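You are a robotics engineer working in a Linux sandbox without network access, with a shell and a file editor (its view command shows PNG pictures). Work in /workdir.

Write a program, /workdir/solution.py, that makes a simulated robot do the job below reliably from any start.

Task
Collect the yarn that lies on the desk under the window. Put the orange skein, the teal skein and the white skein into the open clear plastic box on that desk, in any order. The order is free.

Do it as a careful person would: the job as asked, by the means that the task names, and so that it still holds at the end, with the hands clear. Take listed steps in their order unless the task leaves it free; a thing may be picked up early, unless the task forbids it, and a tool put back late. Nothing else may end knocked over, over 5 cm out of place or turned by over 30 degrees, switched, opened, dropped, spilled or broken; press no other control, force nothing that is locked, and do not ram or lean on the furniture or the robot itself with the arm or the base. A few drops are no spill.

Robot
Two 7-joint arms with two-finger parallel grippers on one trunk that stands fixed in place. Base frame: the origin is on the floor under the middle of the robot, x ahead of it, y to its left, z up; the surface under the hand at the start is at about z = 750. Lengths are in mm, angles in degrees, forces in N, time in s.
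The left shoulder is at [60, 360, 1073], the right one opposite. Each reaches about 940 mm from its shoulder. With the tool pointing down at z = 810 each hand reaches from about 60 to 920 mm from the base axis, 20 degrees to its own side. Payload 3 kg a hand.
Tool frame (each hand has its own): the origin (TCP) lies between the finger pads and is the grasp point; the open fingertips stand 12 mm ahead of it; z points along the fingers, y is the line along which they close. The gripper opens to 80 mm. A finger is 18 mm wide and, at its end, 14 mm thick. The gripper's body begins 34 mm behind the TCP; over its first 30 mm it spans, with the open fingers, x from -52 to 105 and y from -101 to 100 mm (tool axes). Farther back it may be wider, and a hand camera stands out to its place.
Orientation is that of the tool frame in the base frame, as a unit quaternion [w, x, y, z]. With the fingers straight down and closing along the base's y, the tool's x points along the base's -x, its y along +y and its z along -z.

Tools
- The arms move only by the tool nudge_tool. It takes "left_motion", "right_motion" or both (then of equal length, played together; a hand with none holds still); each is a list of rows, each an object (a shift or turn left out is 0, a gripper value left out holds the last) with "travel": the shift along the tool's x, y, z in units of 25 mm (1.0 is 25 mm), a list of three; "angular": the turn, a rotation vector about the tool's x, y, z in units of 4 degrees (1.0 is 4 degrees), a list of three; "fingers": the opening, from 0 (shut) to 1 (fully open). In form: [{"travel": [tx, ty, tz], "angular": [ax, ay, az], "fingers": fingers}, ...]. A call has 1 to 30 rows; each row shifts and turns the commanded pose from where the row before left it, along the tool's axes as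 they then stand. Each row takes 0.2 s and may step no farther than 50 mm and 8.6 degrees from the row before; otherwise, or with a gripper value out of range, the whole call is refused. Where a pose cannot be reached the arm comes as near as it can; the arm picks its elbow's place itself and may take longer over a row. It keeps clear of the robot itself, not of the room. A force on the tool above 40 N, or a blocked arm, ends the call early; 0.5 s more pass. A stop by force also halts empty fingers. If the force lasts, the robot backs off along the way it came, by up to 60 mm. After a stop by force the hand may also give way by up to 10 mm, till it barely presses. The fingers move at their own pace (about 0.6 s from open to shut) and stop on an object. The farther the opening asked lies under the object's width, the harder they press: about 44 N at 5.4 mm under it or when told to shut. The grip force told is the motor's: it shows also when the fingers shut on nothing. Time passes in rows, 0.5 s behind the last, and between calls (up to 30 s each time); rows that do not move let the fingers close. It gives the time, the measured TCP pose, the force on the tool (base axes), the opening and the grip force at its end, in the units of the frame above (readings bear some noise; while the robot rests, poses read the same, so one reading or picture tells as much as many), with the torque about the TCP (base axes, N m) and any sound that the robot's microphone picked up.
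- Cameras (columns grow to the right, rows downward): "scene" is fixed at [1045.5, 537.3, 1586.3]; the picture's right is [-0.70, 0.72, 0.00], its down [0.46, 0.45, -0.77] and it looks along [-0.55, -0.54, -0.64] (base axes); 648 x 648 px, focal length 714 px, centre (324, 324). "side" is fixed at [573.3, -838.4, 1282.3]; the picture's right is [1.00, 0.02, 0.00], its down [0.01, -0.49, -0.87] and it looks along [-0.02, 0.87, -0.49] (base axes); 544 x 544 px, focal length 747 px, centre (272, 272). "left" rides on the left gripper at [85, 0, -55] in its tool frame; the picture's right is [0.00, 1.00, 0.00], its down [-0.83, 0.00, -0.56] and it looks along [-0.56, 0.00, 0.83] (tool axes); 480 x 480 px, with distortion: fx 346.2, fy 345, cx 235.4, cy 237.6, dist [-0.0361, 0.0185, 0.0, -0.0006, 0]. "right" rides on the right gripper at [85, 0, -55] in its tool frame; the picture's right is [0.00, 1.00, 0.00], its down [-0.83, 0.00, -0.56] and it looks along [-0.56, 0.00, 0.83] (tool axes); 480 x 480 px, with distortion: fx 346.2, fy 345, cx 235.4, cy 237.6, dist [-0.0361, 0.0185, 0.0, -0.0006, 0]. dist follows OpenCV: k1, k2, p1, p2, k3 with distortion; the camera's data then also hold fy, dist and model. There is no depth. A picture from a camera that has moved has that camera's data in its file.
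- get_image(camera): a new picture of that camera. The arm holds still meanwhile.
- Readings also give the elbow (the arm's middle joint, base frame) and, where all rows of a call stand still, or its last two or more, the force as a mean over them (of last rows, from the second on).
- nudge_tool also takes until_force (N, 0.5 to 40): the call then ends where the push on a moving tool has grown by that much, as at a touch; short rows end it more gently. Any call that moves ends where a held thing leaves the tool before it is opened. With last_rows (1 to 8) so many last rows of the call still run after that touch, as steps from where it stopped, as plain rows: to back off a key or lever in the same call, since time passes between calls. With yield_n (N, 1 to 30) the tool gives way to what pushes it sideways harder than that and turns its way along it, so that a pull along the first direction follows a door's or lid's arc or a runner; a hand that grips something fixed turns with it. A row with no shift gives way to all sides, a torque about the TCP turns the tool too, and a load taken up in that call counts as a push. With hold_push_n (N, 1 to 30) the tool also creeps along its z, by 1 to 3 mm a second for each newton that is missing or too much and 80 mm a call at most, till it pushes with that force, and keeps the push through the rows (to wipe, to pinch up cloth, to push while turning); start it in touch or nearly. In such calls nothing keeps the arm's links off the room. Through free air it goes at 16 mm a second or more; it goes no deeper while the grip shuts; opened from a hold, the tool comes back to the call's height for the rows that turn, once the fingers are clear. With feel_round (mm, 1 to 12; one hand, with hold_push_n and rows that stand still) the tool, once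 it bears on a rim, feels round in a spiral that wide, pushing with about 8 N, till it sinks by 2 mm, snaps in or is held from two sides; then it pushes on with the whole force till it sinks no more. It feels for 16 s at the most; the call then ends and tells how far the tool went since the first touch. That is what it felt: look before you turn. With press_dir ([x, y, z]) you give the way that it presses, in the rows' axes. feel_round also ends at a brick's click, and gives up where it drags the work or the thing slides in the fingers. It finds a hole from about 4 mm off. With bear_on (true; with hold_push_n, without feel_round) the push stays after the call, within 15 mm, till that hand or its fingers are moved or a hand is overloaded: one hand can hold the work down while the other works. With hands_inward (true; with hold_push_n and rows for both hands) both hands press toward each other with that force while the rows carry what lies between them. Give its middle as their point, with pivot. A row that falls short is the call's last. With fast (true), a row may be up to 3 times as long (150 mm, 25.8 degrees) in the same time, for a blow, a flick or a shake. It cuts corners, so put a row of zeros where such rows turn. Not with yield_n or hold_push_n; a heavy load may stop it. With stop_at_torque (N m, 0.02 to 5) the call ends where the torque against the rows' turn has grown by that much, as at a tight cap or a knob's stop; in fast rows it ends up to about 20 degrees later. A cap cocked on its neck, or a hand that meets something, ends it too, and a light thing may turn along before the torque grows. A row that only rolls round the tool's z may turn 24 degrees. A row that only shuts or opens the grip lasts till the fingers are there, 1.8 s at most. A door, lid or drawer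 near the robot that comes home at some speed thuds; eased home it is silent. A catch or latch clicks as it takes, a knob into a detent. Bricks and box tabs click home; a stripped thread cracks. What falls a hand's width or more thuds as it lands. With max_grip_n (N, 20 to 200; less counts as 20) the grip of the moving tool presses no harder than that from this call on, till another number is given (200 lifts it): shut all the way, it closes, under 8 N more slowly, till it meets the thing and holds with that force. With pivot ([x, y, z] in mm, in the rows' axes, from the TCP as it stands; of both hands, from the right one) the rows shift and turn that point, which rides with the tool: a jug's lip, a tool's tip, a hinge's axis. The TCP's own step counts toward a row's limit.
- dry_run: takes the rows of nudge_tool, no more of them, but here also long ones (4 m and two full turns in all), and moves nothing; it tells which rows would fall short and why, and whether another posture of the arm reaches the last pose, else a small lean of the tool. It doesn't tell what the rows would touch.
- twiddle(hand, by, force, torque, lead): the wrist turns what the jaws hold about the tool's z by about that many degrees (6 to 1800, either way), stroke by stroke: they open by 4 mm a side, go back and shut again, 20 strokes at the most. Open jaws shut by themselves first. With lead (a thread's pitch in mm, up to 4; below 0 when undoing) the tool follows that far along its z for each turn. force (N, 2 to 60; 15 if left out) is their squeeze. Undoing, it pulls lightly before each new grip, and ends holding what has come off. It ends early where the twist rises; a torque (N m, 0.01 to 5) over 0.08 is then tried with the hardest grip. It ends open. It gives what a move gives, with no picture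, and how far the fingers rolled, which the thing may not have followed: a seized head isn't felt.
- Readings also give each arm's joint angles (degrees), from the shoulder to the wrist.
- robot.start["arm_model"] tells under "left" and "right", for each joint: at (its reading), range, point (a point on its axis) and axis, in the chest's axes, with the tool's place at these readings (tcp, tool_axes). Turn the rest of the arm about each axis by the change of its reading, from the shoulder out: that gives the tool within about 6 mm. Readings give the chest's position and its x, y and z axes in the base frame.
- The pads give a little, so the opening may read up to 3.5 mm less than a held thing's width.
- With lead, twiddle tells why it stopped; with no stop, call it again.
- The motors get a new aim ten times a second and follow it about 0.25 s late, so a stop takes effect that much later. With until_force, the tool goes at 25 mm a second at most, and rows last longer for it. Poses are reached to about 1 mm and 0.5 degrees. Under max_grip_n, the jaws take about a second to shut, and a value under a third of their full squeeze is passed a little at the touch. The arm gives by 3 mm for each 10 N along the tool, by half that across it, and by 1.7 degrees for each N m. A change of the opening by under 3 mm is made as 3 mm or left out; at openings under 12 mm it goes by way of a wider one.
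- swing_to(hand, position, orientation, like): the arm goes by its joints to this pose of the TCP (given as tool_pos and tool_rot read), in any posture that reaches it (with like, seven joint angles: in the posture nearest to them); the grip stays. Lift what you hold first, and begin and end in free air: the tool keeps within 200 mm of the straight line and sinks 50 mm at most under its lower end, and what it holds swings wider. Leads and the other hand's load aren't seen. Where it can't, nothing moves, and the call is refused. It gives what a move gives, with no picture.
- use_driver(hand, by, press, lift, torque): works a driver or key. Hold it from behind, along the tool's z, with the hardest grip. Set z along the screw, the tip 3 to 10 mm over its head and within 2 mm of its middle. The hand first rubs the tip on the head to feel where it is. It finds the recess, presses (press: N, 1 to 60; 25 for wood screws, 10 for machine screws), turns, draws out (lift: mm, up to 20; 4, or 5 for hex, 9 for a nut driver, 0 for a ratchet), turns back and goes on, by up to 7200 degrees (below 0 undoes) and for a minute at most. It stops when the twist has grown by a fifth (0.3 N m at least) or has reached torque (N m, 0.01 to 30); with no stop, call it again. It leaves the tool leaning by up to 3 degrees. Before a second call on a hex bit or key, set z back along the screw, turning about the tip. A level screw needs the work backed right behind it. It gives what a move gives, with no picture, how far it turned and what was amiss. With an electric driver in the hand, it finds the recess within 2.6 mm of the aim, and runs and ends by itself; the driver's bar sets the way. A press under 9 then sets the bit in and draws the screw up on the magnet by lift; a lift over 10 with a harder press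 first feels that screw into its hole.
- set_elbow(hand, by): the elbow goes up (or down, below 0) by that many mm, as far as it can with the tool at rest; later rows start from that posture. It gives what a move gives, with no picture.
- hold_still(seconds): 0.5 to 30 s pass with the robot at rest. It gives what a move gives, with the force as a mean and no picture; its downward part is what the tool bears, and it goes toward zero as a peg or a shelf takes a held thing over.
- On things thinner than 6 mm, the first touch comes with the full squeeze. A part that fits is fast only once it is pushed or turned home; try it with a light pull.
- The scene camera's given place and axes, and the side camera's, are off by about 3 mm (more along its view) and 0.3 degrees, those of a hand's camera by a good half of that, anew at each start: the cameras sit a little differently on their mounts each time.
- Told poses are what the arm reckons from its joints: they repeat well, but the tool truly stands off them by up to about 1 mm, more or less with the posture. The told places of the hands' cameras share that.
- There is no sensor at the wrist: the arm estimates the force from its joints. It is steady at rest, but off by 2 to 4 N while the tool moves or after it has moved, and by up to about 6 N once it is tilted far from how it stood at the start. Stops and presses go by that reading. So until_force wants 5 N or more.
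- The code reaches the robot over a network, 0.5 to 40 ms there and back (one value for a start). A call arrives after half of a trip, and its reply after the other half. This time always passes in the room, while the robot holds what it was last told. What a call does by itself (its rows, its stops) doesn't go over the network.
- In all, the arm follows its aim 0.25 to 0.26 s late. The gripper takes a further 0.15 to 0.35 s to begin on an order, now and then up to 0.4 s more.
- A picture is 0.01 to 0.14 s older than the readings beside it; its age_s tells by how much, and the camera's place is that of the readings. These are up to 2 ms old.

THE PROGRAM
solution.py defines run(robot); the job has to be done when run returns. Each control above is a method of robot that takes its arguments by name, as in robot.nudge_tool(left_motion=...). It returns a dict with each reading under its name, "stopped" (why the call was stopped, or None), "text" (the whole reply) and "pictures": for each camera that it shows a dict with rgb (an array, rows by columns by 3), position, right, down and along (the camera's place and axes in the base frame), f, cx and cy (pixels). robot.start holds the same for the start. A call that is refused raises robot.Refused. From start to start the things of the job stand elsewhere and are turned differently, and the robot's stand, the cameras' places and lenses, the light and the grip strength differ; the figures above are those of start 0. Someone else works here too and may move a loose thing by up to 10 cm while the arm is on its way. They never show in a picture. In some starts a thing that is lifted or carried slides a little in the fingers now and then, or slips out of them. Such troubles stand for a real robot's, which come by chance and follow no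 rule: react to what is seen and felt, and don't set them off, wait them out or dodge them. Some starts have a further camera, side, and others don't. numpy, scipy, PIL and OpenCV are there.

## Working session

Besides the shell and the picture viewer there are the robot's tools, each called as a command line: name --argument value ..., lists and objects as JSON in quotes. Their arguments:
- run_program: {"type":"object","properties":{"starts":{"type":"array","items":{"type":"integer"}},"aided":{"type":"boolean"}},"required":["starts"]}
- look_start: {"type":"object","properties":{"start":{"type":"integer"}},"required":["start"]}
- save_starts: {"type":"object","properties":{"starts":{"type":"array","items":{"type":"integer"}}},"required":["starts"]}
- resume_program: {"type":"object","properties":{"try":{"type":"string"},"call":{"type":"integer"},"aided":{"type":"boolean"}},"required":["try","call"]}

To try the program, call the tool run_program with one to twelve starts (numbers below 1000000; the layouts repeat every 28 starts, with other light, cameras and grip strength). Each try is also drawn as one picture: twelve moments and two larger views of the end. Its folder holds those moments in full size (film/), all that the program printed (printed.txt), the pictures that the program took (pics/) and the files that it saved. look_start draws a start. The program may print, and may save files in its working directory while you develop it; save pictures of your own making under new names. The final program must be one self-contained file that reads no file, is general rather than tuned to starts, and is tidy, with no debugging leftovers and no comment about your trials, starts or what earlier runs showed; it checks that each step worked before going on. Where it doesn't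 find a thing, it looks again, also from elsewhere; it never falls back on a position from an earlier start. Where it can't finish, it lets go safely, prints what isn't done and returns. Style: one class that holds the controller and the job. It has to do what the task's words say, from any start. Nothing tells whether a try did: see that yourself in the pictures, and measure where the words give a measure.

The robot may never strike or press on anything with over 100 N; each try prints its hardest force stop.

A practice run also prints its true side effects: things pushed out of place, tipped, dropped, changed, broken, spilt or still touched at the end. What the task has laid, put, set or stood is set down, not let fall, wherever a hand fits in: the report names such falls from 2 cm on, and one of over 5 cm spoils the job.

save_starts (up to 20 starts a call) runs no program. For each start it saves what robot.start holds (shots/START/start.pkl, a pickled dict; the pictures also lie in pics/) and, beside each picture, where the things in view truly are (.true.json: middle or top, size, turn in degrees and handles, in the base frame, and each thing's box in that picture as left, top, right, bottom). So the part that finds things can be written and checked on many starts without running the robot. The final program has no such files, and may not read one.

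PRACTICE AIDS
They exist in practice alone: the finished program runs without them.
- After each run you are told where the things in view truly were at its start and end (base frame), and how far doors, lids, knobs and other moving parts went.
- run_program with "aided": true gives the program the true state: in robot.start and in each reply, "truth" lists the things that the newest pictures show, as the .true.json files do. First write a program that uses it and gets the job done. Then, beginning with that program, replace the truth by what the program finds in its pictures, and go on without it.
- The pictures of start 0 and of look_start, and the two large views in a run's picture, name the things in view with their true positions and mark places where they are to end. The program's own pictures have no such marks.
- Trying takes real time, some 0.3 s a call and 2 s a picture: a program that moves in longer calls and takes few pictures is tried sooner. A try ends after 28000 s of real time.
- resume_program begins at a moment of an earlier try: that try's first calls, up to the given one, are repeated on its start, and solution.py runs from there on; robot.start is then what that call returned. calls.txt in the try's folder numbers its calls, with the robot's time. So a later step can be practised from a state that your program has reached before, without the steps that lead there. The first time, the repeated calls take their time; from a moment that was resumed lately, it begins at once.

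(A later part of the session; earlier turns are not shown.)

```bash
cd /workdir && cat src/head.py && cat src/job.py
```

```text
"""Puts the orange, teal and white skeins into the clear box, guided by the hand cameras.

The left hand reaches the box; the right hand passes it what lies too far away. A skein with no
room for the hand beside it is first pushed clear. The desk is looked at anew after every step.
"""
import itertools
from collections import namedtuple

import cv2
import numpy as np
from scipy import ndimage
from scipy.spatial.transform import Rotation

# Lengths are in mm, angles in degrees, forces in N; places are in the base frame.
DESK_Z = 750.0
SKEIN_SIZE = (160.0, 72.0, 75.0)
BOX_SIZE = (248.0, 298.0, 160.0)
BOX_WALL = 4.0
RIM_LIP = 8.0               # by which the rim stands out from the walls
RIM_Z = DESK_Z + BOX_SIZE[2]
SCREEN_WIDTH = 516.0
SCREEN_Z = (830.0, 1190.0)
BINDERS_TOP = 820.0
COLOURS = ("orange", "teal", "white")

# What the cameras see of them: a ribbed spindle in a paper band, and a pale line along the rim.
SKEIN_PROFILE = ((0, 26, 40, 50, 60, 70, 78, 86), (42, 42, 39.5, 36.5, 31, 23, 15, 5))
SKEIN_SQUASH = np.array([1.0, 1.0, 0.95])
BAND_HALF = 25.0
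RIB_TWIST = 1.0             # degrees round the axis for each mm along it
RIM_LINE = (5.6, -3.0)      # outward from the walls and upward from the rim
FINGER_DEPTH = 100.0        # from a hand camera to the pads
SKEIN_MERIT = 0.36          # the least merit that counts as found
BOX_MERIT = 0.5

OPEN = 80.0
GRIP_DEPTH = 27.0           # of the TCP under the top of a skein
GRIP_FORCE = 30.0
TOUCH_FORCE = 7.0
PUSH_FORCE = 18.0
TRAVEL_Z = 1000.0           # a held skein clears the rim from this height of the TCP
CLOSE_LOOK = 85.0           # height of the last look over the pose of the grip
WRIST_REACH = 710.0         # from the shoulder, with the elbow still bent
MARGIN = 6.0                # the least room that is planned between the hand and a thing
UP = np.array([0.0, 0.0, 1.0])

# An upright block: its middle, the heading of its length, its size.
Block = namedtuple("Block", "x y z yaw length width height")
# A pose of the TCP: yaw 0 has the camera toward the robot; lean tips the hand away from it.
Pose = namedtuple("Pose", "x y z yaw lean", defaults=(0.0, 0.0))
# The hand takes the skein's yaw, with the TCP `past` its middle as seen from the camera.
Grasp = namedtuple("Grasp", "hand colour skein past lean")
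# The fingers go down shut at `start`, spread to `opening` and push on to `end`.
Push = namedtuple("Push", "hand colour start end opening")
# A picture, smoothed; how pale it is; its structure tensor, sharp and averaged; its scale.
View = namedtuple("View", "picture rgb pale edges grain pixels_per_mm")

# Where the hands wait, and where they look from: always, for the box, for a missing skein.
RESTS = {"left": Pose(460, 400, 1220), "right": Pose(440, -400, 1220)}
DESK_POSTS = (("right", Pose(470, -270, 1220)), ("left", Pose(480, 90, 1220)))
BOX_POSTS = (Pose(480, 310, 1240), Pose(480, 460, 1240), Pose(480, 150, 1240), Pose(600, 350, 1250))
SPARE_POSTS = (("left", Pose(600, 20, 1130)), ("right", Pose(600, -200, 1130)),
               ("left", Pose(660, 380, 1200, -90)), ("right", Pose(520, -480, 1200)),
               ("left", Pose(520, 520, 1200)), ("right", Pose(660, -260, 1200, 90)))


# ---------------------------------------------------------------------------- geometry

def heading(yaw):
    """Level unit vector at this yaw."""
    return np.array([np.cos(np.radians(yaw)), np.sin(np.radians(yaw)), 0.0])


def wrap(angle, period=360.0):
    return (angle + period / 2) % period - period / 2


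def wound(yaw, hand):
    """This yaw, counted within the turn that the hand's wrist can make."""
    middle = -45.0 if hand == "left" else 45.0
    return middle + wrap(yaw - middle)


def place_of(thing):
    return np.array(thing[:3], float)


def apart(one, other):
    """Level distance between two things."""
    return np.hypot(one.x - other.x, one.y - other.y)


def shifted(thing, by):
    x, y, z = place_of(thing) + by
    return thing._replace(x=x, y=y, z=z)


def aligned(block, yaw):
    """The same block, with its yaw named as near to this one as it can be."""
    return block._replace(yaw=yaw + wrap(block.yaw - yaw, 180))


def top_of(block):
    return block.z + block.height / 2


def axes_of(thing):
    """Columns: along, across and up."""
    return np.column_stack([heading(thing.yaw), heading(thing.yaw + 90), UP])


def local(points, thing):
    return (points - place_of(thing)) @ axes_of(thing)


def tool_axes(pose):
    turn = Rotation.from_euler("ZY", [pose.yaw, pose.lean], degrees=True)
    return turn.as_matrix() @ np.diag([-1.0, 1.0, -1.0])


def between(start, end, count):
    """So many even steps from one pose to another."""
    return [Pose(*values) for values in np.linspace(start, end, count + 1)[1:]]


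def surface(*spans, spacing=9.0):
    """Points on the faces of a cuboid given by its three (low, high) spans."""
    ticks = [np.linspace(a, b, int(np.ceil(abs(b - a) / spacing)) + 1) for a, b in spans]
    points = np.stack(np.meshgrid(*ticks), -1).reshape(-1, 3)
    return points[np.isclose(points[:, :, None], np.array(spans)).any(axis=(1, 2))]


HAND_BODY = np.vstack([
    surface((-30, 30), (-101, 101), (-108, -36)),
    surface((-52, -30), (-17, 17), (-83, -45)),                 # block on the back
    surface((30, 80), (-6, 6), (-100, -72)),                    # camera stalk
    surface((76, 109), (-14, 14), (-86, -51)),                  # camera
    surface((-45, 45), (-93, 45), (-155, -110), spacing=20),    # flange
    surface((-52, 52), (-52, 52), (-270, -155), spacing=30),    # wrist
])
FINGER = np.vstack([surface((-9, 9), (0, 16), (-10, 12), spacing=4),
                    surface((-10, 10), (0, 24), (-36, -14), spacing=5)])


def hand_points(pose, opening):
    finger = FINGER + [0, opening / 2, 0]
    points = np.vstack([HAND_BODY, finger, finger * [1, -1, 1]])
    return points @ tool_axes(pose).T + place_of(pose)


def block_points(block):
    """Outline of a block, just over its foot."""
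    half = np.array(block[4:6]) / 2
    ring = surface((-half[0], half[0]), (-half[1], half[1]), (0, 0))
    ring = ring[np.isclose(np.abs(ring[:, :2]), half).any(axis=1)]
    return ring @ axes_of(block).T + place_of(block) - (block.height / 2 - 12) * UP


def clearance(points, blocks):
    """Least distance from the points to the blocks, taken as solid down to the desk."""
    least = np.inf
    for block in blocks:
        out = local(points, block)
        out[:, :2] = np.abs(out[:, :2])
        out -= np.array(block[4:]) / 2
        distance = np.linalg.norm(np.maximum(out, 0), axis=1) + np.minimum(out.max(axis=1), 0)
        least = min(least, distance.min())
    return least


def walls_of(box, lip):
    """The four walls, taken to be as thick all the way down as with this lip on the rim."""
    box = box._replace(length=box.length + 2 * lip, width=box.width + 2 * lip)
    along, across, thick = heading(box.yaw), heading(box.yaw + 90), BOX_WALL + lip
    return [wall for side in (-0.5, 0.5) for wall in (
        shifted(box, side * (box.length - thick) * along)._replace(length=thick),
        shifted(box, side * (box.width - thick) * across)._replace(width=thick))]


def lies_in(skein, box):
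    along, across, _ = np.abs(local(place_of(skein), box))
    return along < box.length / 2 and across < box.width / 2 and skein.z < RIM_Z - 20


def is_direct(grasp):
    """Whether a skein that is held so can go straight into the box."""
    return grasp.hand == "left" and grasp.lean == 0


def grip_pose(grasp):
    skein = grasp.skein
    x, y, _ = place_of(skein) + grasp.past * heading(skein.yaw)
    return Pose(x, y, top_of(skein) - GRIP_DEPTH + abs(grasp.lean) / 2, skein.yaw, grasp.lean)


def post_over(box):
    """From here the left camera sees into the box with little glare."""
    return Pose(box.x - 70, box.y, RIM_Z + 250)


def stroke(hand, colour, skein, step, posture, aside, opening=0.0):
    """The push that shifts a skein by this step.

    `posture` gives the hand's height and turn, `aside` its offset from the skein's middle.
    """
    distance = np.linalg.norm(step)
    ahead = step / distance
    posture = posture._replace(yaw=wound(posture.yaw, hand))
    depth = min(size / 2 / max(abs(ahead @ axis), 1e-6)
                for size, axis in zip(skein[4:6], axes_of(skein).T))
    face = place_of(skein) * [1, 1, 0] - depth * ahead + aside * np.cross(UP, ahead)
    poses = []
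    for width, progress in ((0.0, -3.0 if posture.lean else -7.0), (opening, distance)):
        points = hand_points(posture, width)
        lead = (points[points[:, 2] <= top_of(skein) + 1] @ ahead).max()
        poses.append(shifted(posture, face + (progress - lead) * ahead))
    return Push(hand, colour, *poses, opening)


# ---------------------------------------------------------------------------- the job

class YarnCollector:
    """Drives the arms and does the job. A step that goes amiss raises RuntimeError."""

    MAX_STEPS = 36

    def __init__(self, robot):
        self.robot = robot
        self.readings = start = robot.start
        self.shoulders = {hand: np.add(start["chest position"], start["arm_model"][hand]["point"][0])
                          for hand in RESTS}
        self.camera_offsets = {hand: camera_offset(start["pictures"][hand]) for hand in RESTS}
        self.box = None
        self.skeins = {}        # by colour, as last seen
        self.fixtures = {}      # the screen and the binders
        self.front_x = None     # from here on the desk is known to bear a skein
        self.last_grasp = None
        self.blocked = []       # poses that the hand could not get down to
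        self.tucked = []        # colours of the skeins that were pushed along in the box
        self.setbacks = 0

    # ---- the job

    def run(self):
        for _ in range(self.MAX_STEPS):
            try:
                self.free_hands()
                self.survey()
                if not self.next_step():
                    break
            except (RuntimeError, self.robot.Refused) as trouble:
                self.setbacks += 1
                print("Looking again:", trouble)
        try:
            self.free_hands()
            for hand in RESTS:
                self.rest(hand)
        except (RuntimeError, self.robot.Refused) as trouble:
            print("The hands are not clear:", trouble)
        missing = [colour for colour in COLOURS if not self.is_stowed(colour)]
        print("Not seen in the box: " + ", ".join(missing) if missing else "All yarn is in the box.")

    def is_stowed(self, colour):
        return colour in self.skeins and lies_in(self.skeins[colour], self.box)

    def next_step(self):
        """Does one step of the job; False if there is none to do."""
        loose = [colour for colour in self.skeins if not self.is_stowed(colour)]
        if not loose:
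            return False
        tuck = self.plan_tuck()
        if tuck:
            self.tucked.append(tuck.colour)
            self.push(tuck)
            return True
        options = [option for colour in loose for option in self.grasps(colour, self.skeins[colour])]
        for _, grasp in sorted(options, reverse=True):
            if is_direct(grasp) or self.plan_handover(grasp):
                self.shift(grasp)
                return True
        push = self.plan_freeing(loose)
        if push:
            self.push(push)
        return bool(push)

    def shift(self, grasp):
        """Takes a skein to the box, or else to where the left hand can take it."""
        grasp = self.pick(grasp)
        if is_direct(grasp):
            for _ in range(3):
                if self.set_down(self.plan_stowing(grasp)):
                    return
                self.locate_box()
        spot = self.plan_handover(grasp)
        if not (spot and self.set_down(spot)):
            raise RuntimeError(f"found no free place for the {grasp.colour} skein")

    def pick(self, grasp):
        """Lifts a skein, aiming anew on the way down. Gives the grasp as it was made."""
        hand, colour = grasp.hand, grasp.colour
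        self.approach(hand, grip_pose(grasp))
        grasp = self.aim(grasp)
        self.move(hand, grip_pose(grasp)._replace(z=TRAVEL_Z))
        if self.lower(hand, shifted(grip_pose(grasp), CLOSE_LOOK * UP)) > 10:
            self.blocked.append(grip_pose(grasp))
            raise RuntimeError(f"met something over the {colour} skein")
        grasp = self.last_grasp = self.aim(grasp)
        pose = grip_pose(grasp)
        self.move(hand, pose._replace(z=self.pose(hand).z))
        if self.lower(hand, pose) > 12:
            self.blocked.append(pose)
            raise RuntimeError(f"the fingers did not get down beside the {colour} skein")
        self.nudge(hand, [{"fingers": 0}] + [{}] * 4, max_grip_n=GRIP_FORCE)
        self.check_hold(hand)
        self.rise(hand)
        self.check_hold(hand)
        return grasp

    def set_down(self, grasp):
        """Lowers the held skein till it is borne, and lets go if that is about where planned."""
        hand, goal = grasp.hand, grip_pose(grasp)
        self.travel(hand, goal)
        self.check_hold(hand)
        borne = self.lower(hand, shifted(goal, -10 * UP)) < 55
        self.check_hold(hand)
        if borne:
            self.set_fingers(hand, OPEN)
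        self.rise(hand)
        return borne

    def push(self, push):
        hand, start = push.hand, push.start
        self.approach(hand, shifted(start, 0.7 * start.lean * heading(start.yaw)))
        self.set_fingers(hand, 0)
        if self.lower(hand, start) > 5:
            self.blocked.append(start)
            raise RuntimeError(f"the fingers did not get down behind the {push.colour} skein")
        self.set_fingers(hand, push.opening)
        if self.move(hand, push.end, PUSH_FORCE):
            self.blocked.append(start)
        back = place_of(start) - place_of(push.end)
        self.move(hand, shifted(self.pose(hand), 5 * back / np.linalg.norm(back)))
        self.rise(hand)

    def free_hands(self):
        """Lifts and opens both hands; a skein that is still held goes back where it lay."""
        self.readings = self.robot.hold_still(seconds=1.0)
        for hand in RESTS:
            if self.holds(hand) and self.last_grasp:
                pose = grip_pose(self.last_grasp)
                self.travel(hand, pose)
                self.lower(hand, shifted(pose, -10 * UP))
                self.set_fingers(hand, OPEN)
            self.rise(hand)
            self.set_fingers(hand, OPEN)

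    # ---- looking

    def survey(self):
        """Finds the box and the skeins anew, from further places while a skein is missing."""
        pictures = [self.look_from(hand, post) for hand, post in DESK_POSTS]
        for name, fixture in (("screen", screen_in(pictures)), ("binders", binders_in(pictures[0]))):
            if fixture:
                self.fixtures[name] = fixture
        pictures.append(self.locate_box())
        found = [skein for picture in pictures for skein in skeins_in(picture, self.box)]
        for hand, post in SPARE_POSTS:
            if len(best_skeins(found)) == len(COLOURS):
                break
            self.rest("right" if hand == "left" else "left")
            found += skeins_in(self.look_from(hand, post), self.box)
        self.skeins = best_skeins(found)
        if self.front_x is None:
            self.front_x = min([self.box.x - 55] + [skein.x for skein in self.skeins.values()])

    def locate_box(self):
        """Finds the box, and gives a picture of it from above."""
        posts = ([post_over(self.box)] if self.box else []) + list(BOX_POSTS)
        for _ in range(len(posts) + 2):
            if not posts:
                break
            post = posts.pop(0)
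            picture = self.look_from("left", post)
            merit, box = box_in(picture)
            if merit >= BOX_MERIT:
                self.box = box
                if apart(post, post_over(box)) < 35:
                    return picture
                posts.insert(0, post_over(box))
        raise RuntimeError("the box is not to be seen")

    def aim(self, grasp):
        """The grasp, moved to where the hand now sees its skein."""
        merit, colour, skein = fit_skein(view_of(self.look(grasp.hand)), grasp.skein[:4])
        if merit < SKEIN_MERIT or colour != grasp.colour or apart(skein, grasp.skein) > 15:
            raise RuntimeError(f"the {grasp.colour} skein is not where it was")
        return grasp._replace(skein=skein)

    def look_from(self, hand, post):
        """After a setback the place differs a little, so that a poor view is not repeated."""
        if self.setbacks:
            post = shifted(post, 20 * heading(137 * self.setbacks))
        self.travel(hand, post, post.z)
        return self.look(hand)

    def look(self, hand):
        self.robot.hold_still(seconds=0.5)
        picture = self.robot.get_image(camera=hand)["pictures"][hand]
        return dict(picture,
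                    position=picture["position"] + self.camera_offsets[hand] * picture["right"])

    # ---- planning

    def in_reach(self, hand, pose, spare=0.0):
        """Whether the hand gets to this pose, and straight up from there."""
        finger = tool_axes(pose)[:, 2]
        for height in (pose.z, TRAVEL_Z):
            arm = place_of(pose._replace(z=height)) - 210 * finger - self.shoulders[hand]
            axial = arm @ finger
            if np.hypot(axial, np.linalg.norm(arm - axial * finger) - 88) > WRIST_REACH - spare:
                return False
        twist = pose.yaw - np.degrees(np.arctan2(arm[1], arm[0]))
        return -195 < (twist if hand == "left" else -twist) < 105

    def is_blocked(self, pose):
        return any(apart(pose, other) < 8 and abs(pose.yaw - other.yaw) < 8
                   and pose.lean == other.lean for other in self.blocked)

    def room(self, points, but, give=0.0, lip=RIM_LIP):
        """Clearance from all but one skein. Skeins slide aside easily: `give` allows for it."""
        others = [skein for colour, skein in self.skeins.items() if colour != but]
        return min(clearance(points, walls_of(self.box, lip) + list(self.fixtures.values())),
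                   clearance(points, others) + give)

    def grasps(self, colour, skein, leans=(0, -14, 14), margin=MARGIN):
        """The ways to take this skein, each with a score."""
        for lean, hand, turn, past in itertools.product(leans, RESTS, (0, 180), (0, 20, -15, 40)):
            grasp = Grasp(hand, colour, skein._replace(yaw=wound(skein.yaw + turn, hand)), past, lean)
            pose = grip_pose(grasp)
            camera_meets_skein = lean < 0 and past > 20
            if camera_meets_skein or self.is_blocked(pose) or not self.in_reach(hand, pose):
                continue
            room = self.room(hand_points(pose, OPEN), colour, give=10)
            if room >= margin:
                yield (min(room, 18) + 20 * is_direct(grasp) - abs(past) / 8 - abs(lean)
                       - abs(pose.yaw) / 40), grasp

    def plan_handover(self, grasp):
        """This grasp at a free spot on the desk where the left hand can take the skein."""
        options = []
        for back, y, yaw in itertools.product(range(25, 130, 20), range(-200, 201, 25),
                                              range(-90, 91, 30)):
            spot = Block(self.front_x + back, y, DESK_Z + SKEIN_SIZE[2] / 2, yaw, *SKEIN_SIZE)
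            giving = grip_pose(grasp._replace(skein=spot))
            taking = grip_pose(grasp._replace(skein=spot, past=0, lean=0))
            if not (self.in_reach(grasp.hand, giving) and self.in_reach("left", taking, spare=10)):
                continue
            points = np.vstack([block_points(spot), hand_points(giving, OPEN),
                                hand_points(taking, OPEN)])
            room = self.room(points, grasp.colour)
            if room >= 2 * MARGIN and not lies_in(spot, self.box):
                options.append((min(room, 40) - abs(yaw) / 20 - abs(back - 50) / 20
                                - apart(spot, grasp.skein) / 50, spot))
        return grasp._replace(skein=max(options)[1]) if options else None

    def plan_stowing(self, grasp):
        """This grasp in the box: across it, on its floor or else on another skein."""
        box = aligned(self.box, -40)
        stowed = [self.skeins[colour] for colour in self.skeins
                  if colour != grasp.colour and self.is_stowed(colour)]
        middle = Block(box.x, box.y, DESK_Z + BOX_WALL + SKEIN_SIZE[2] / 2, box.yaw, *SKEIN_SIZE)
        middle = shifted(middle, np.clip(14 - grasp.past, 0, 26) * heading(box.yaw))
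        spots = [shifted(middle, side * heading(box.yaw + 90)) for side in range(35, -36, -5)]
        spot = max(spots, key=lambda spot: clearance(block_points(spot), stowed))
        if clearance(block_points(spot), stowed) < MARGIN:
            spot = min(spots, key=lambda spot: min(apart(spot, other) for other in stowed))
            spot = shifted(spot, spot.height * UP)
        return grasp._replace(skein=spot)

    def plan_tuck(self):
        """A push that takes a stowed skein from the middle of the box to one of its ends."""
        box = aligned(self.box, -40)
        options = []
        for colour, skein in self.skeins.items():
            if not self.is_stowed(colour) or self.tucked.count(colour) >= 2:
                continue
            outline = local(block_points(skein), box)[:, 1]
            for side, turn, aside in itertools.product((1, -1), (0, 180), (0, 7, -7, 15, -15)):
                distance = box.width / 2 - BOX_WALL - 5 - (side * outline).max()
                step = distance * heading(box.yaw + 90 * side)
                posture = Pose(0, 0, top_of(skein) - GRIP_DEPTH, box.yaw + turn)
                if 25 < distance < 115:
                    push = stroke("left", colour, skein, step, posture, aside, opening=22)
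                    if self.can_push(push, step, MARGIN):
                        options.append((-distance - abs(aside) - turn / 12, push))
        return max(options)[1] if options else None

    def plan_freeing(self, loose):
        """The shortest push after which one of these skeins can be taken."""
        for distance, colour, turn in itertools.product(range(30, 131, 20), loose, (0, 90, 180, 270)):
            skein = self.skeins[colour]
            way, top = skein.yaw + turn, top_of(skein)
            step = distance * heading(way)
            moved = shifted(skein, step)
            if moved.x < min(skein.x, self.front_x) - 5:
                continue
            if not any(self.grasps(colour, moved, leans=(0,), margin=2 * MARGIN)):
                continue
            upright, hooked = Pose(0, 0, top - 22, way), Pose(0, 0, top + 6, way, 35)
            postures = ((upright, MARGIN), (upright._replace(yaw=way + 180), MARGIN), (hooked, 1))
            for (posture, margin), hand, aside in itertools.product(postures, RESTS, (0, 15, -15)):
                push = stroke(hand, colour, skein, step, posture, aside)
                if self.can_push(push, step, margin):
                    return push
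        return None

    def can_push(self, push, step, margin):
        poses = [push.start] + between(push.start, push.end, 4)
        if self.is_blocked(push.start) or not all(self.in_reach(push.hand, pose) for pose in poses):
            return False
        outline = block_points(self.skeins[push.colour])
        if any(self.room(outline + part * step, push.colour, lip=0) < 0 for part in (0.33, 0.67, 1)):
            return False
        lip = 0 if push.start.lean else RIM_LIP     # leaning fingers slant in under the rim
        return all(self.room(hand_points(pose, push.opening if index else 0), push.colour, 4, lip)
                   >= margin for index, pose in enumerate(poses))

    # ---- the arms

    def pose(self, hand):
        axes = self.axes(hand)
        return Pose(*self.readings[f"{hand}_tool_pos"],
                    wound(np.degrees(np.arctan2(-axes[0, 1], axes[1, 1])), hand),
                    np.degrees(np.arcsin(axes[2, 0])))

    def axes(self, hand):
        return Rotation.from_quat(np.roll(self.readings[f"{hand}_tool_rot"], -1)).as_matrix()

    def holds(self, hand):
        return (20 < self.readings[f"{hand}_gripper_width"] < OPEN - 4
                and self.readings[f"{hand}_gripper_force"] > 4)

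    def check_hold(self, hand):
        if not self.holds(hand):
            raise RuntimeError(f"the {hand} hand holds no skein")

    def nudge(self, hand, rows, **options):
        self.readings = self.robot.nudge_tool(**{f"{hand}_motion": rows}, **options)
        return self.readings["stopped"]

    def set_fingers(self, hand, opening):
        if abs(self.readings[f"{hand}_gripper_width"] - opening) > 2:
            self.nudge(hand, [{"fingers": opening / OPEN}, {}])

    def rows_to(self, hand, goal, step):
        """Rows for a straight move in steps of this length at most."""
        last, axes = self.pose(hand), self.axes(hand)
        length = np.linalg.norm(place_of(goal) - place_of(last))
        turn = np.hypot(goal.yaw - last.yaw, goal.lean - last.lean)
        rows = []
        for pose in between(last, goal, int(max(length / step, turn / 7)) + 1):
            swing = Rotation.from_matrix(axes.T @ tool_axes(pose)).as_rotvec(degrees=True)
            rows.append({"travel": ((place_of(pose) - place_of(last)) @ axes / 25).tolist(),
                         "angular": (swing / 4).tolist()})
            last, axes = pose, tool_axes(pose)
        return rows

    def move(self, hand, goal, until_force=None):
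        """Moves straight to a pose. With a force it goes slowly, and tells if that ended it."""
        options = {"until_force": until_force} if until_force else {}
        held = self.holds(hand)
        for _ in range(4):
            rows = self.rows_to(hand, goal, 3.5 if until_force else 28)
            stopped = None
            while rows and not stopped:
                stopped, rows = self.nudge(hand, rows[:30], **options), rows[30:]
            if stopped and "left the tool" in stopped:
                self.readings = self.robot.hold_still(seconds=1.5)
                if held and not self.holds(hand):
                    raise RuntimeError(f"the skein slipped from the {hand} hand")
            elif stopped and until_force:
                return True
            elif stopped:
                raise RuntimeError(f"the {hand} arm was stopped: {stopped}")
            if np.allclose(self.pose(hand), goal, atol=2, rtol=0):
                return False
        raise RuntimeError(f"the {hand} hand falls short of its aim")

    def lower(self, hand, goal):
        """Goes down till a touch that a second try confirms. Gives the height left to go."""
        for _ in range(4):
            height = self.pose(hand).z
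            if not self.move(hand, goal, TOUCH_FORCE):
                break
            if self.pose(hand).z > height - 4 or self.pose(hand).z < goal.z + 15:
                break
        return self.pose(hand).z - goal.z

    def rise(self, hand):
        pose = self.pose(hand)
        if pose.z < TRAVEL_Z - 5:
            self.move(hand, pose._replace(z=TRAVEL_Z))

    def travel(self, hand, goal, height=TRAVEL_Z):
        """Goes to a place over the goal, drawing back as far as it takes to pass the screen."""
        self.rise(hand)
        start, goal = self.pose(hand), goal._replace(z=height)
        legs = []
        for limit in np.arange(max(start.x, goal.x), 450, -40):
            legs = [pose._replace(x=min(pose.x, limit)) for pose in (start, goal)]
            if all(clearance(hand_points(pose, OPEN), self.fixtures.values()) > 20
                   for pose in between(*legs, 12)):
                break
        for pose in legs + [goal]:
            if not np.allclose(self.pose(hand), pose, atol=2, rtol=0):
                self.move(hand, pose)

    def rest(self, hand):
        self.travel(hand, RESTS[hand], RESTS[hand].z)

    def approach(self, hand, goal):
        """Goes to a place over the goal, once the other hand is out of the way."""
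        self.rest("right" if hand == "left" else "left")
        self.travel(hand, goal)


def run(robot):
    YarnCollector(robot).run()
```

```bash
cd /workdir && ls runs/015_start6 && head -c 14000 runs/015_start6/log.txt
```

```text
calls.txt
film
film.png
log.txt
pics
printed.txt
solution.py
truth.pkl
      T [('box', [642, 299, 830], -91, 0), ('ske', [632, 36, 787], -30, 0), ('ske', [638, -142, 787], -180, 0), ('ske', [700, -250, 787], 0, 0)]
2 t=2.5 survey/look_from/travel/move right [470, -270, 1220] F=[1, 1, 0] w=79.9/0.1 
4 pic right survey/look_from/look cpu=0.5
5 t=5.4 survey/look_from/travel/move left [480, 90, 1221] F=[0, 3, 0] w=79.9/0.0 
7 pic left survey/look_from/look cpu=0.5
8 t=8.7 survey/locate_box/look_from/travel/move left [479, 310, 1240] F=[-1, 1, -1] w=79.9/0.0 
10 pic left survey/locate_box/look_from/look cpu=0.6
   box 0.80 B(642.0,299.3,830,89.3)
11 t=11.7 survey/locate_box/look_from/travel/move left [572, 299, 1160] F=[-2, 1, -1] w=79.9/0.0 
13 pic left survey/locate_box/look_from/look cpu=1.0
   box 0.95 B(643.0,299.6,830,88.9)
   cand 0.69t(638,-139,788) 0.68o(632,37,788) 0.67o(632,40,788) 0.64t(638,-142,788) 0.63o(633,36,788) 0.56w(699,-247,788) 0.50w(700,-251,788) 0.39t(592,-164,862) 0.35o(596,84,862)
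   cand 0.69t(638,-139,788) 0.68o(632,37,788) 0.67o(632,40,788) 0.64t(638,-142,788) 0.63o(633,36,788) 0.56w(699,-247,788) 0.50w(700,-251,788) 0.39t(592,-164,862) 0.35o(596,84,862)
>> survey box B(643.0,299.6,830,88.9) {teal:B(637.5,-138.8,788,0.2), orange:B(632.0,36.8,788,150.3), white:B(699.2,-246.8,788,0.8)} fix {screen:B(961.6,72.0,1010,76.8), binders:B(751.8,-471.6,785,83.5)}
>> shift ((left,teal,B(637.5,-138.8,788,0.2),0,0))
14 t=18.8 shift/pick/approach/rest/travel/move right [440, -400, 1220] F=[0, 1, 1] w=79.9/0.2 
15 t=22.7 shift/pick/approach/travel/move left [638, -138, 1000] F=[-1, 1, 1] w=79.9/0.0 
17 pic left shift/pick/aim/look cpu=5.5
>> aim (left,teal,B(638.3,-141.3,788,0.4),0,0)
18 t=24.6 shift/pick/move left [638, -142, 999] F=[-1, 1, 0] w=79.9/0.0 
19 t=31.1 shift/pick/lower/move left [638, -142, 897] F=[0, 0, 1] w=79.9/0.2 
20 t=32.5 shift/pick/lower/move left [638, -142, 884] F=[-1, 0, 2] w=79.9/0.0 
      T [('box', [642, 299, 830], -91, 0), ('ske', [632, 36, 787], -30, 0), ('ske', [693, -120, 787], -179, 0), ('ske', [700, -250, 787], 0, 0)]
      T [('box', [642, 299, 830], -91, 0), ('ske', [632, 36, 787], -30, 0), ('ske', [700, -250, 787], 0, 0), ('ske', [726, -105, 787], -178, 0)]
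22 pic left shift/pick/aim/look cpu=5.6
24 t=36.7 free_hands/rise/move left [638, -142, 1000] F=[2, 0, -1] w=79.9/0.1 
25 t=38.4 survey/look_from/travel/move right [455, -257, 1220] F=[0, 0, 0] w=79.9/0.0 
27 pic right survey/look_from/look cpu=5.7
28 t=42.9 survey/look_from/travel/move left [465, 104, 1220] F=[-1, -1, -2] w=79.9/0.0 
30 pic left survey/look_from/look cpu=5.7
31 t=46.4 survey/locate_box/look_from/travel/move left [560, 312, 1160] F=[0, -1, 0] w=79.9/0.0 
33 pic left survey/locate_box/look_from/look cpu=5.8
   box 0.85 B(640.6,299.4,830,89.2)
   cand 0.66o(632,39,788) 0.63t(726,-102,788) 0.62t(726,-105,788) 0.61o(632,36,788) 0.59o(632,36,788) 0.57w(700,-246,788) 0.42o(598,82,862) 0.37t(668,-131,862) 0.33w(640,-253,862)
   cand 0.66o(632,39,788) 0.63t(726,-102,788) 0.62t(726,-105,788) 0.61o(632,36,788) 0.59o(632,36,788) 0.57w(700,-246,788) 0.42o(598,82,862) 0.37t(668,-131,862) 0.33w(640,-253,862)
>> survey box B(640.6,299.4,830,89.2) {orange:B(631.7,39.0,788,150.0), teal:B(725.5,-102.2,788,2.0), white:B(699.5,-246.5,788,0.5)} fix {screen:B(961.6,66.1,1010,76.9), binders:B(752.2,-472.7,785,83.2)}
>> shift ((left,orange,B(631.7,39.0,788,-30.0),0,0))
34 t=54.0 shift/pick/approach/rest/travel/move right [440, -400, 1220] F=[0, 1, -1] w=79.9/0.0 
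35 t=56.9 shift/pick/approach/travel/move left [630, 39, 1000] F=[0, 2, 0] w=79.9/0.1 
37 pic left shift/pick/aim/look cpu=10.6
>> aim (left,orange,B(632.5,36.0,788,-30.2),0,0)
38 t=58.8 shift/pick/move left [632, 37, 1000] F=[-1, 2, -1] w=79.9/0.1 
39 t=65.3 shift/pick/lower/move left [632, 36, 898] F=[-1, 1, 1] w=79.9/0.0 
40 t=66.7 shift/pick/lower/move left [632, 36, 885] F=[-1, 1, 2] w=79.9/0.1 
42 pic left shift/pick/aim/look cpu=10.7
>> aim (left,orange,B(632.0,36.8,788,-30.4),0,0)
43 t=68.6 shift/pick/move left [632, 37, 885] F=[-1, 0, 2] w=79.9/0.0 
44 t=74.1 shift/pick/lower/move left [632, 37, 797] F=[-1, -1, 2] w=79.9/0.1 
45 t=76.1 shift/pick left [632, 36, 798] F=[-1, -1, 5] w=46.1/26.7 
      T [('box', [642, 299, 830], -91, 0), ('ske', [632, 36, 788], -30, 0), ('ske', [700, -250, 787], 0, 0), ('ske', [726, -105, 787], -178, 0)]
46 t=78.2 shift/pick/rise/move left [633, 37, 998] F=[-1, 0, -1] w=41.8/27.2 
      T [('box', [642, 299, 830], -91, 0), ('ske', [633, 37, 986], -30, 1), ('ske', [700, -250, 787], 0, 0), ('ske', [726, -105, 787], -178, 0)]
>> set_down ((left,orange,B(675.4,284.9,792,-90.8),0,0))
47 t=80.5 shift/set_down/travel/move left [675, 284, 999] F=[-2, 0, -2] w=41.8/27.7 
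      T [('box', [642, 299, 830], -91, 0), ('ske', [676, 283, 986], -91, 1), ('ske', [700, -250, 787], 0, 0), ('ske', [726, -105, 787], -178, 0)]
48 t=87.1 shift/set_down/lower/move left [676, 284, 897] F=[0, 1, 0] w=41.8/27.0 
      T [('box', [642, 299, 830], -91, 0), ('ske', [676, 283, 884], -91, 1), ('ske', [700, -250, 787], 0, 0), ('ske', [726, -105, 787], -178, 0)]
49 t=93.5 shift/set_down/lower/move left [677, 285, 805] F=[-1, 2, 1] w=41.8/27.3 stopped in row 30 (left hand): the force on the tool changed by as much as was asked; the commanded pose now l
      T [('box', [642, 299, 830], -91, 0), ('ske', [677, 284, 792], -91, 1), ('ske', [700, -250, 787], 0, 0), ('ske', [726, -105, 787], -178, 0)]
50 t=94.9 shift/set_down/set_fingers left [676, 284, 805] F=[-1, 2, 1] w=79.9/0.1 
      T [('box', [642, 299, 830], -91, 0), ('ske', [677, 284, 791], -91, 0), ('ske', [700, -250, 787], 0, 0), ('ske', [726, -105, 787], -178, 0)]
51 t=96.8 shift/set_down/rise/move left [676, 285, 1000] F=[-2, -1, 0] w=79.9/0.0 
53 t=100.1 survey/look_from/travel/move right [455, -256, 1220] F=[0, -1, -1] w=79.9/0.1 
55 pic right survey/look_from/look cpu=10.9
56 t=104.3 survey/look_from/travel/move left [466, 104, 1220] F=[0, 1, 1] w=79.9/0.1 
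58 pic left survey/look_from/look cpu=11.0
59 t=107.9 survey/locate_box/look_from/travel/move left [557, 312, 1161] F=[-1, 0, -1] w=79.9/0.0 
61 pic left survey/locate_box/look_from/look cpu=11.1
   box 0.89 B(641.0,299.3,830,89.3)
   cand 0.75o(676,284,792) 0.66o(677,284,792) 0.63t(726,-102,788) 0.60t(726,-105,788) 0.49w(700,-247,788) 0.45t(662,-130,862) 0.38w(700,-250,788) 0.35o(650,294,866) 0.33o(699,283,792)
   cand 0.75o(676,284,792) 0.66o(677,284,792) 0.63t(726,-102,788) 0.60t(726,-105,788) 0.49w(700,-247,788) 0.45t(662,-130,862) 0.38w(700,-250,788) 0.35o(650,294,866) 0.33o(699,283,792)
>> survey box B(641.0,299.3,830,89.3) {orange:B(676.5,284.0,792,89.0), teal:B(725.5,-102.2,788,1.8), white:B(699.5,-246.8,788,-0.3)} fix {screen:B(963.1,72.1,1010,76.9), binders:B(751.3,-471.6,785,83.5)}
>> push ((left,orange,(609.5,284.8,802.0,-90.7,0.0),(673.4,284.0,802.0,-90.7,0.0),22))
62 t=115.7 push/approach/rest/travel/move right [440, -400, 1220] F=[1, 1, -1] w=79.9/0.0 
63 t=118.9 push/approach/travel/move left [610, 285, 1001] F=[-2, 1, 1] w=79.9/0.1 
64 t=122.0 push/set_fingers left [610, 285, 1001] F=[-2, 0, 1] w=0.0/0.1 
65 t=128.6 push/lower/move left [611, 285, 896] F=[0, 0, 1] w=0.0/0.1 
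66 t=134.5 push/lower/move left [611, 285, 801] F=[-1, 0, 1] w=0.0/0.0 
67 t=135.8 push/set_fingers left [611, 285, 801] F=[-2, 0, 1] w=22.0/0.1 
      T [('box', [642, 299, 830], -91, 0), ('ske', [683, 284, 791], -91, 0), ('ske', [700, -250, 787], 0, 0), ('ske', [726, -105, 787], -178, 0)]
68 t=140.0 push/move left [674, 284, 801] F=[-2, 1, 1] w=22.0/0.1 
      T [('box', [642, 299, 830], -91, 0), ('ske', [700, -250, 787], 0, 0), ('ske', [726, -105, 787], -178, 0), ('ske', [746, 283, 792], -91, 0)]
69 t=140.7 push/move left [669, 284, 802] F=[1, 0, -1] w=22.0/0.0 
      T [('box', [642, 299, 830], -91, 0), ('ske', [700, -250, 787], 0, 0), ('ske', [726, -105, 787], -178, 0), ('ske', [747, 283, 791], -91, 0)]
70 t=142.8 push/rise/move left [668, 284, 1000] F=[-1, -1, 0] w=22.0/0.1 
72 t=146.1 free_hands/set_fingers left [669, 284, 1000] F=[-2, -2, 0] w=79.9/0.1 
73 t=147.9 survey/look_from/travel/move right [456, -257, 1220] F=[0, 0, -1] w=79.9/0.0 
75 pic right survey/look_from/look cpu=16.3
76 t=152.3 survey/look_from/travel/move left [465, 105, 1219] F=[0, 0, -1] w=79.9/0.0 
78 pic left survey/look_from/look cpu=16.3
79 t=155.9 survey/locate_box/look_from/travel/move left [556, 314, 1161] F=[-2, -1, 1] w=79.9/0.1 
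81 pic left survey/locate_box/look_from/look cpu=16.4
   box 0.89 B(641.6,299.4,830,89.2)
   cand 0.78o(748,283,792) 0.64o(747,282,792) 0.63t(725,-102,788) 0.60t(726,-105,788) 0.58w(700,-250,788) 0.49w(699,-247,788) 0.44t(663,-131,862) 0.38w(650,-203,862) 0.32o(699,256,866)
   cand 0.78o(748,283,792) 0.64o(747,282,792) 0.63t(725,-102,788) 0.60t(726,-105,788) 0.58w(700,-250,788) 0.49w(699,-247,788) 0.44t(663,-131,862) 0.38w(650,-203,862) 0.32o(699,256,866)
>> survey box B(641.6,299.4,830,89.2) {orange:B(747.5,283.0,792,89.0), teal:B(725.2,-102.5,788,2.3), white:B(700.0,-250.0,788,-0.5)} fix {screen:B(960.6,72.2,1010,77.1), binders:B(751.3,-471.6,785,83.5)}
>> shift ((left,teal,B(725.2,-102.5,788,-177.7),40,0))
82 t=163.8 shift/pick/approach/rest/travel/move right [440, -400, 1220] F=[1, 3, 0] w=79.9/0.1 
83 t=169.7 shift/pick/approach/travel/move left [687, -105, 1003] F=[-2, 1, 1] w=79.9/0.1 
84 t=170.5 shift/pick/approach/travel/move left [685, -104, 1000] F=[0, 2, 0] w=79.9/0.1 
86 pic left shift/pick/aim/look cpu=21.6
>> aim (left,teal,B(725.2,-106.7,788,-178.5),40,0)
87 t=172.3 shift/pick/move left [685, -107, 999] F=[0, 1, 0] w=79.9/0.2 
88 t=178.9 shift/pick/lower/move left [685, -107, 897] F=[0, 0, 1] w=79.9/0.0 
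89 t=180.2 shift/pick/lower/move left [686, -107, 884] F=[0, 0, 1] w=79.9/0.1 
91 pic left shift/pick/aim/look cpu=21.7
>> aim (left,teal,B(726.2,-106.7,788,-178.5),40,0)
92 t=182.1 shift/pick/move left [686, -108, 884] F=[-1, 1, 1] w=79.9/0.0 
93 t=187.7 shift/pick/lower/move left [686, -108, 799] F=[0, 0, 2] w=79.9/0.1 
94 t=191.0 shift/pick left [687, -108, 800] F=[1, 0, 3] w=42.1/27.4 
      T [('box', [642, 299, 830], -91, 0), ('ske', [700, -250, 787], 0, 0), ('ske', [730, -107, 788], -178, 0), ('ske', [747, 283, 791], -91, 0)]
95 t=193.7 shift/pick/rise/move left [686, -107, 1000] F=[0, -1, -2] w=42.8/25.0 
      T [('box', [642, 299, 830], -91, 0), ('ske', [700, -250, 787], 0, 0), ('ske', [711, -107, 933], -179, 38), ('ske', [747, 283, 791], -91, 0)]
>> set_down ((left,teal,B(606.6,299.9,792,-90.8),40,0))
96 t=197.1 shift/set_down/travel/move left [606, 260, 1000] F=[0, 1, 0] w=41.8/26.7 
      T [('box', [582, 537, 823], -105, 16), ('ske', [606, 284, 933], -91, 38), ('ske', [680, 486, 798], -106, 16), ('ske', [700, -250, 787], 0, 0)]
97 t=203.6 shift/set_down/lower/move left [606, 260, 896] F=[-1, 0, 0] w=41.8/27.1 
      T [('box', [560, 600, 434], -120, 74), ('ske', [607, 284, 829], -91, 38), ('ske', [651, 623, 368], 92, 162), ('ske', [700, -250, 787], 0, 0)]
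98 t=204.7 shift/set_down/lower/move left [606, 260, 895] F=[-1, 0, -1] w=41.8/27.0 stopped in row 3 (left hand): the force on the tool changed by as much as was asked; the commanded pose now li
      T [('box', [560, 600, 434], -120, 74), ('ske', [606, 284, 828], -91, 37), ('ske', [651, 623, 368], 92, 162), ('ske', [700, -250, 787], 0, 0)]
99 t=205.7 shift/set_down/lower/move left [606, 260, 896] F=[-1, 0, 1] w=41.8/26.9 stopped in row 2 (left hand): the force on the tool changed by as much as was asked; the commanded pose now li
      T [('box', [560, 600, 434], -120, 74), ('ske', [607, 285, 828], -91, 37), ('ske', [651, 623, 368], 92, 162), ('ske', [700, -250, 787], 0, 0)]
100 t=207.1 shift/set_down/rise/move left [606, 261, 1000] F=[-1, 0, -1] w=35.3/0.1 
      T [('box', [560, 600, 434], -120, 74), ('ske', [593, 262, 815], -95, 21), ('ske', [651, 623, 368], 92, 162), ('ske', [700, -250, 787], 0, 0)]
101 t=207.5 shift/locate_box/look_from/travel/move left [605, 261, 1002] F=[-2, -1, -1] w=33.5/0.0 stopped in row 1 (left hand): the held thing left the tool; the commanded pose is now the measured one
      T [('box', [560, 600, 434], -120, 74), ('ske', [587, 237, 787], -99, 0), ('ske', [651, 623, 368], 92, 162), ('ske', [700, -250, 787], 0, 0)]
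103 t=212.7 shift/locate_box/look_from/travel/move left [557, 313, 1161] F=[1, 1, -1] w=0.0/28.0 
105 pic left shift/locate_box/look_from/look cpu=21.9
   box 0.27 B(606.0,241.0,830,76.3)
106 t=215.8 shift/locate_box/look_from/travel/move left [464, 324, 1239] F=[0, 3, -1] w=0.0/28.2 
108 pic left shift/locate_box/look_from/look cpu=22.3
   box 0.17 B(601.6,232.3,830,75.3)
109 t=219.0 shift/locate_box/look_from/travel/move left [466, 474, 1241] F=[1, -1, 1] w=0.0/28.1 
111 pic left shift/locate_box/look_from/look cpu=22.8
   box 0.20 B(613.3,315.3,830,75.7)
112 t=223.4 shift/locate_box/look_from/travel/move left [464, 163, 1238] F=[0, 1, 0] w=0.0/28.1 
114 pic left shift/locate_box/look_from/look cpu=23.2
   box 0.27 B(590.4,135.3,830,77.3)
115 t=227.3 shift/locate_box/look_from/travel/move left [585, 364, 1250] F=[-1, 0, 0] w=0.0/28.1 
117 pic left shift/locate_box/look_from/look cpu=23.7
   box 0.26 B(639.9,247.0,830,76.1)
119 t=231.9 free_hands/set_fingers left [585, 364, 1250] F=[0, 0, 1] w=79.9/0.1 
120 t=233.4 survey/look_from/travel/move right [472, -290, 1220] F=[-1, -1, -1] w=79.9/0.0 
122 pic right survey/look_from/look cpu=24.2
123 t=237.5 survey/look_from/travel/move left [481, 70, 1220] F=[-2, 1, 2] w=79.9/0.0 
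125 pic left survey/look_from/look cpu=24.2
126 t=241.0 survey/locate_box/look_from/travel/move left [575, 280, 1159] F=[-1, -1, 1] w=79.9/0.0 
128 pic left survey/locate_box/look_from/look cpu=24.3
   box 0.24 B(635.7,222.0,830,166.4)
129 t=244.1 survey/locate_box/look_from/travel/move left [482, 290, 1240] F=[1, 0, 0] w=79.9/0.0 
131 pic left survey/locate_box/look_from/look cpu=24.8
   box 0.25 B(598.7,195.0,830,76.9)
132 t=247.3 survey/locate_box/look_from/travel/move left [481, 440, 1240] F=[0, -1, 0] w=79.9/0.0 
134 pic left survey/locate_box/look_from/look cpu=25.3
   box 0.26 B(605
```

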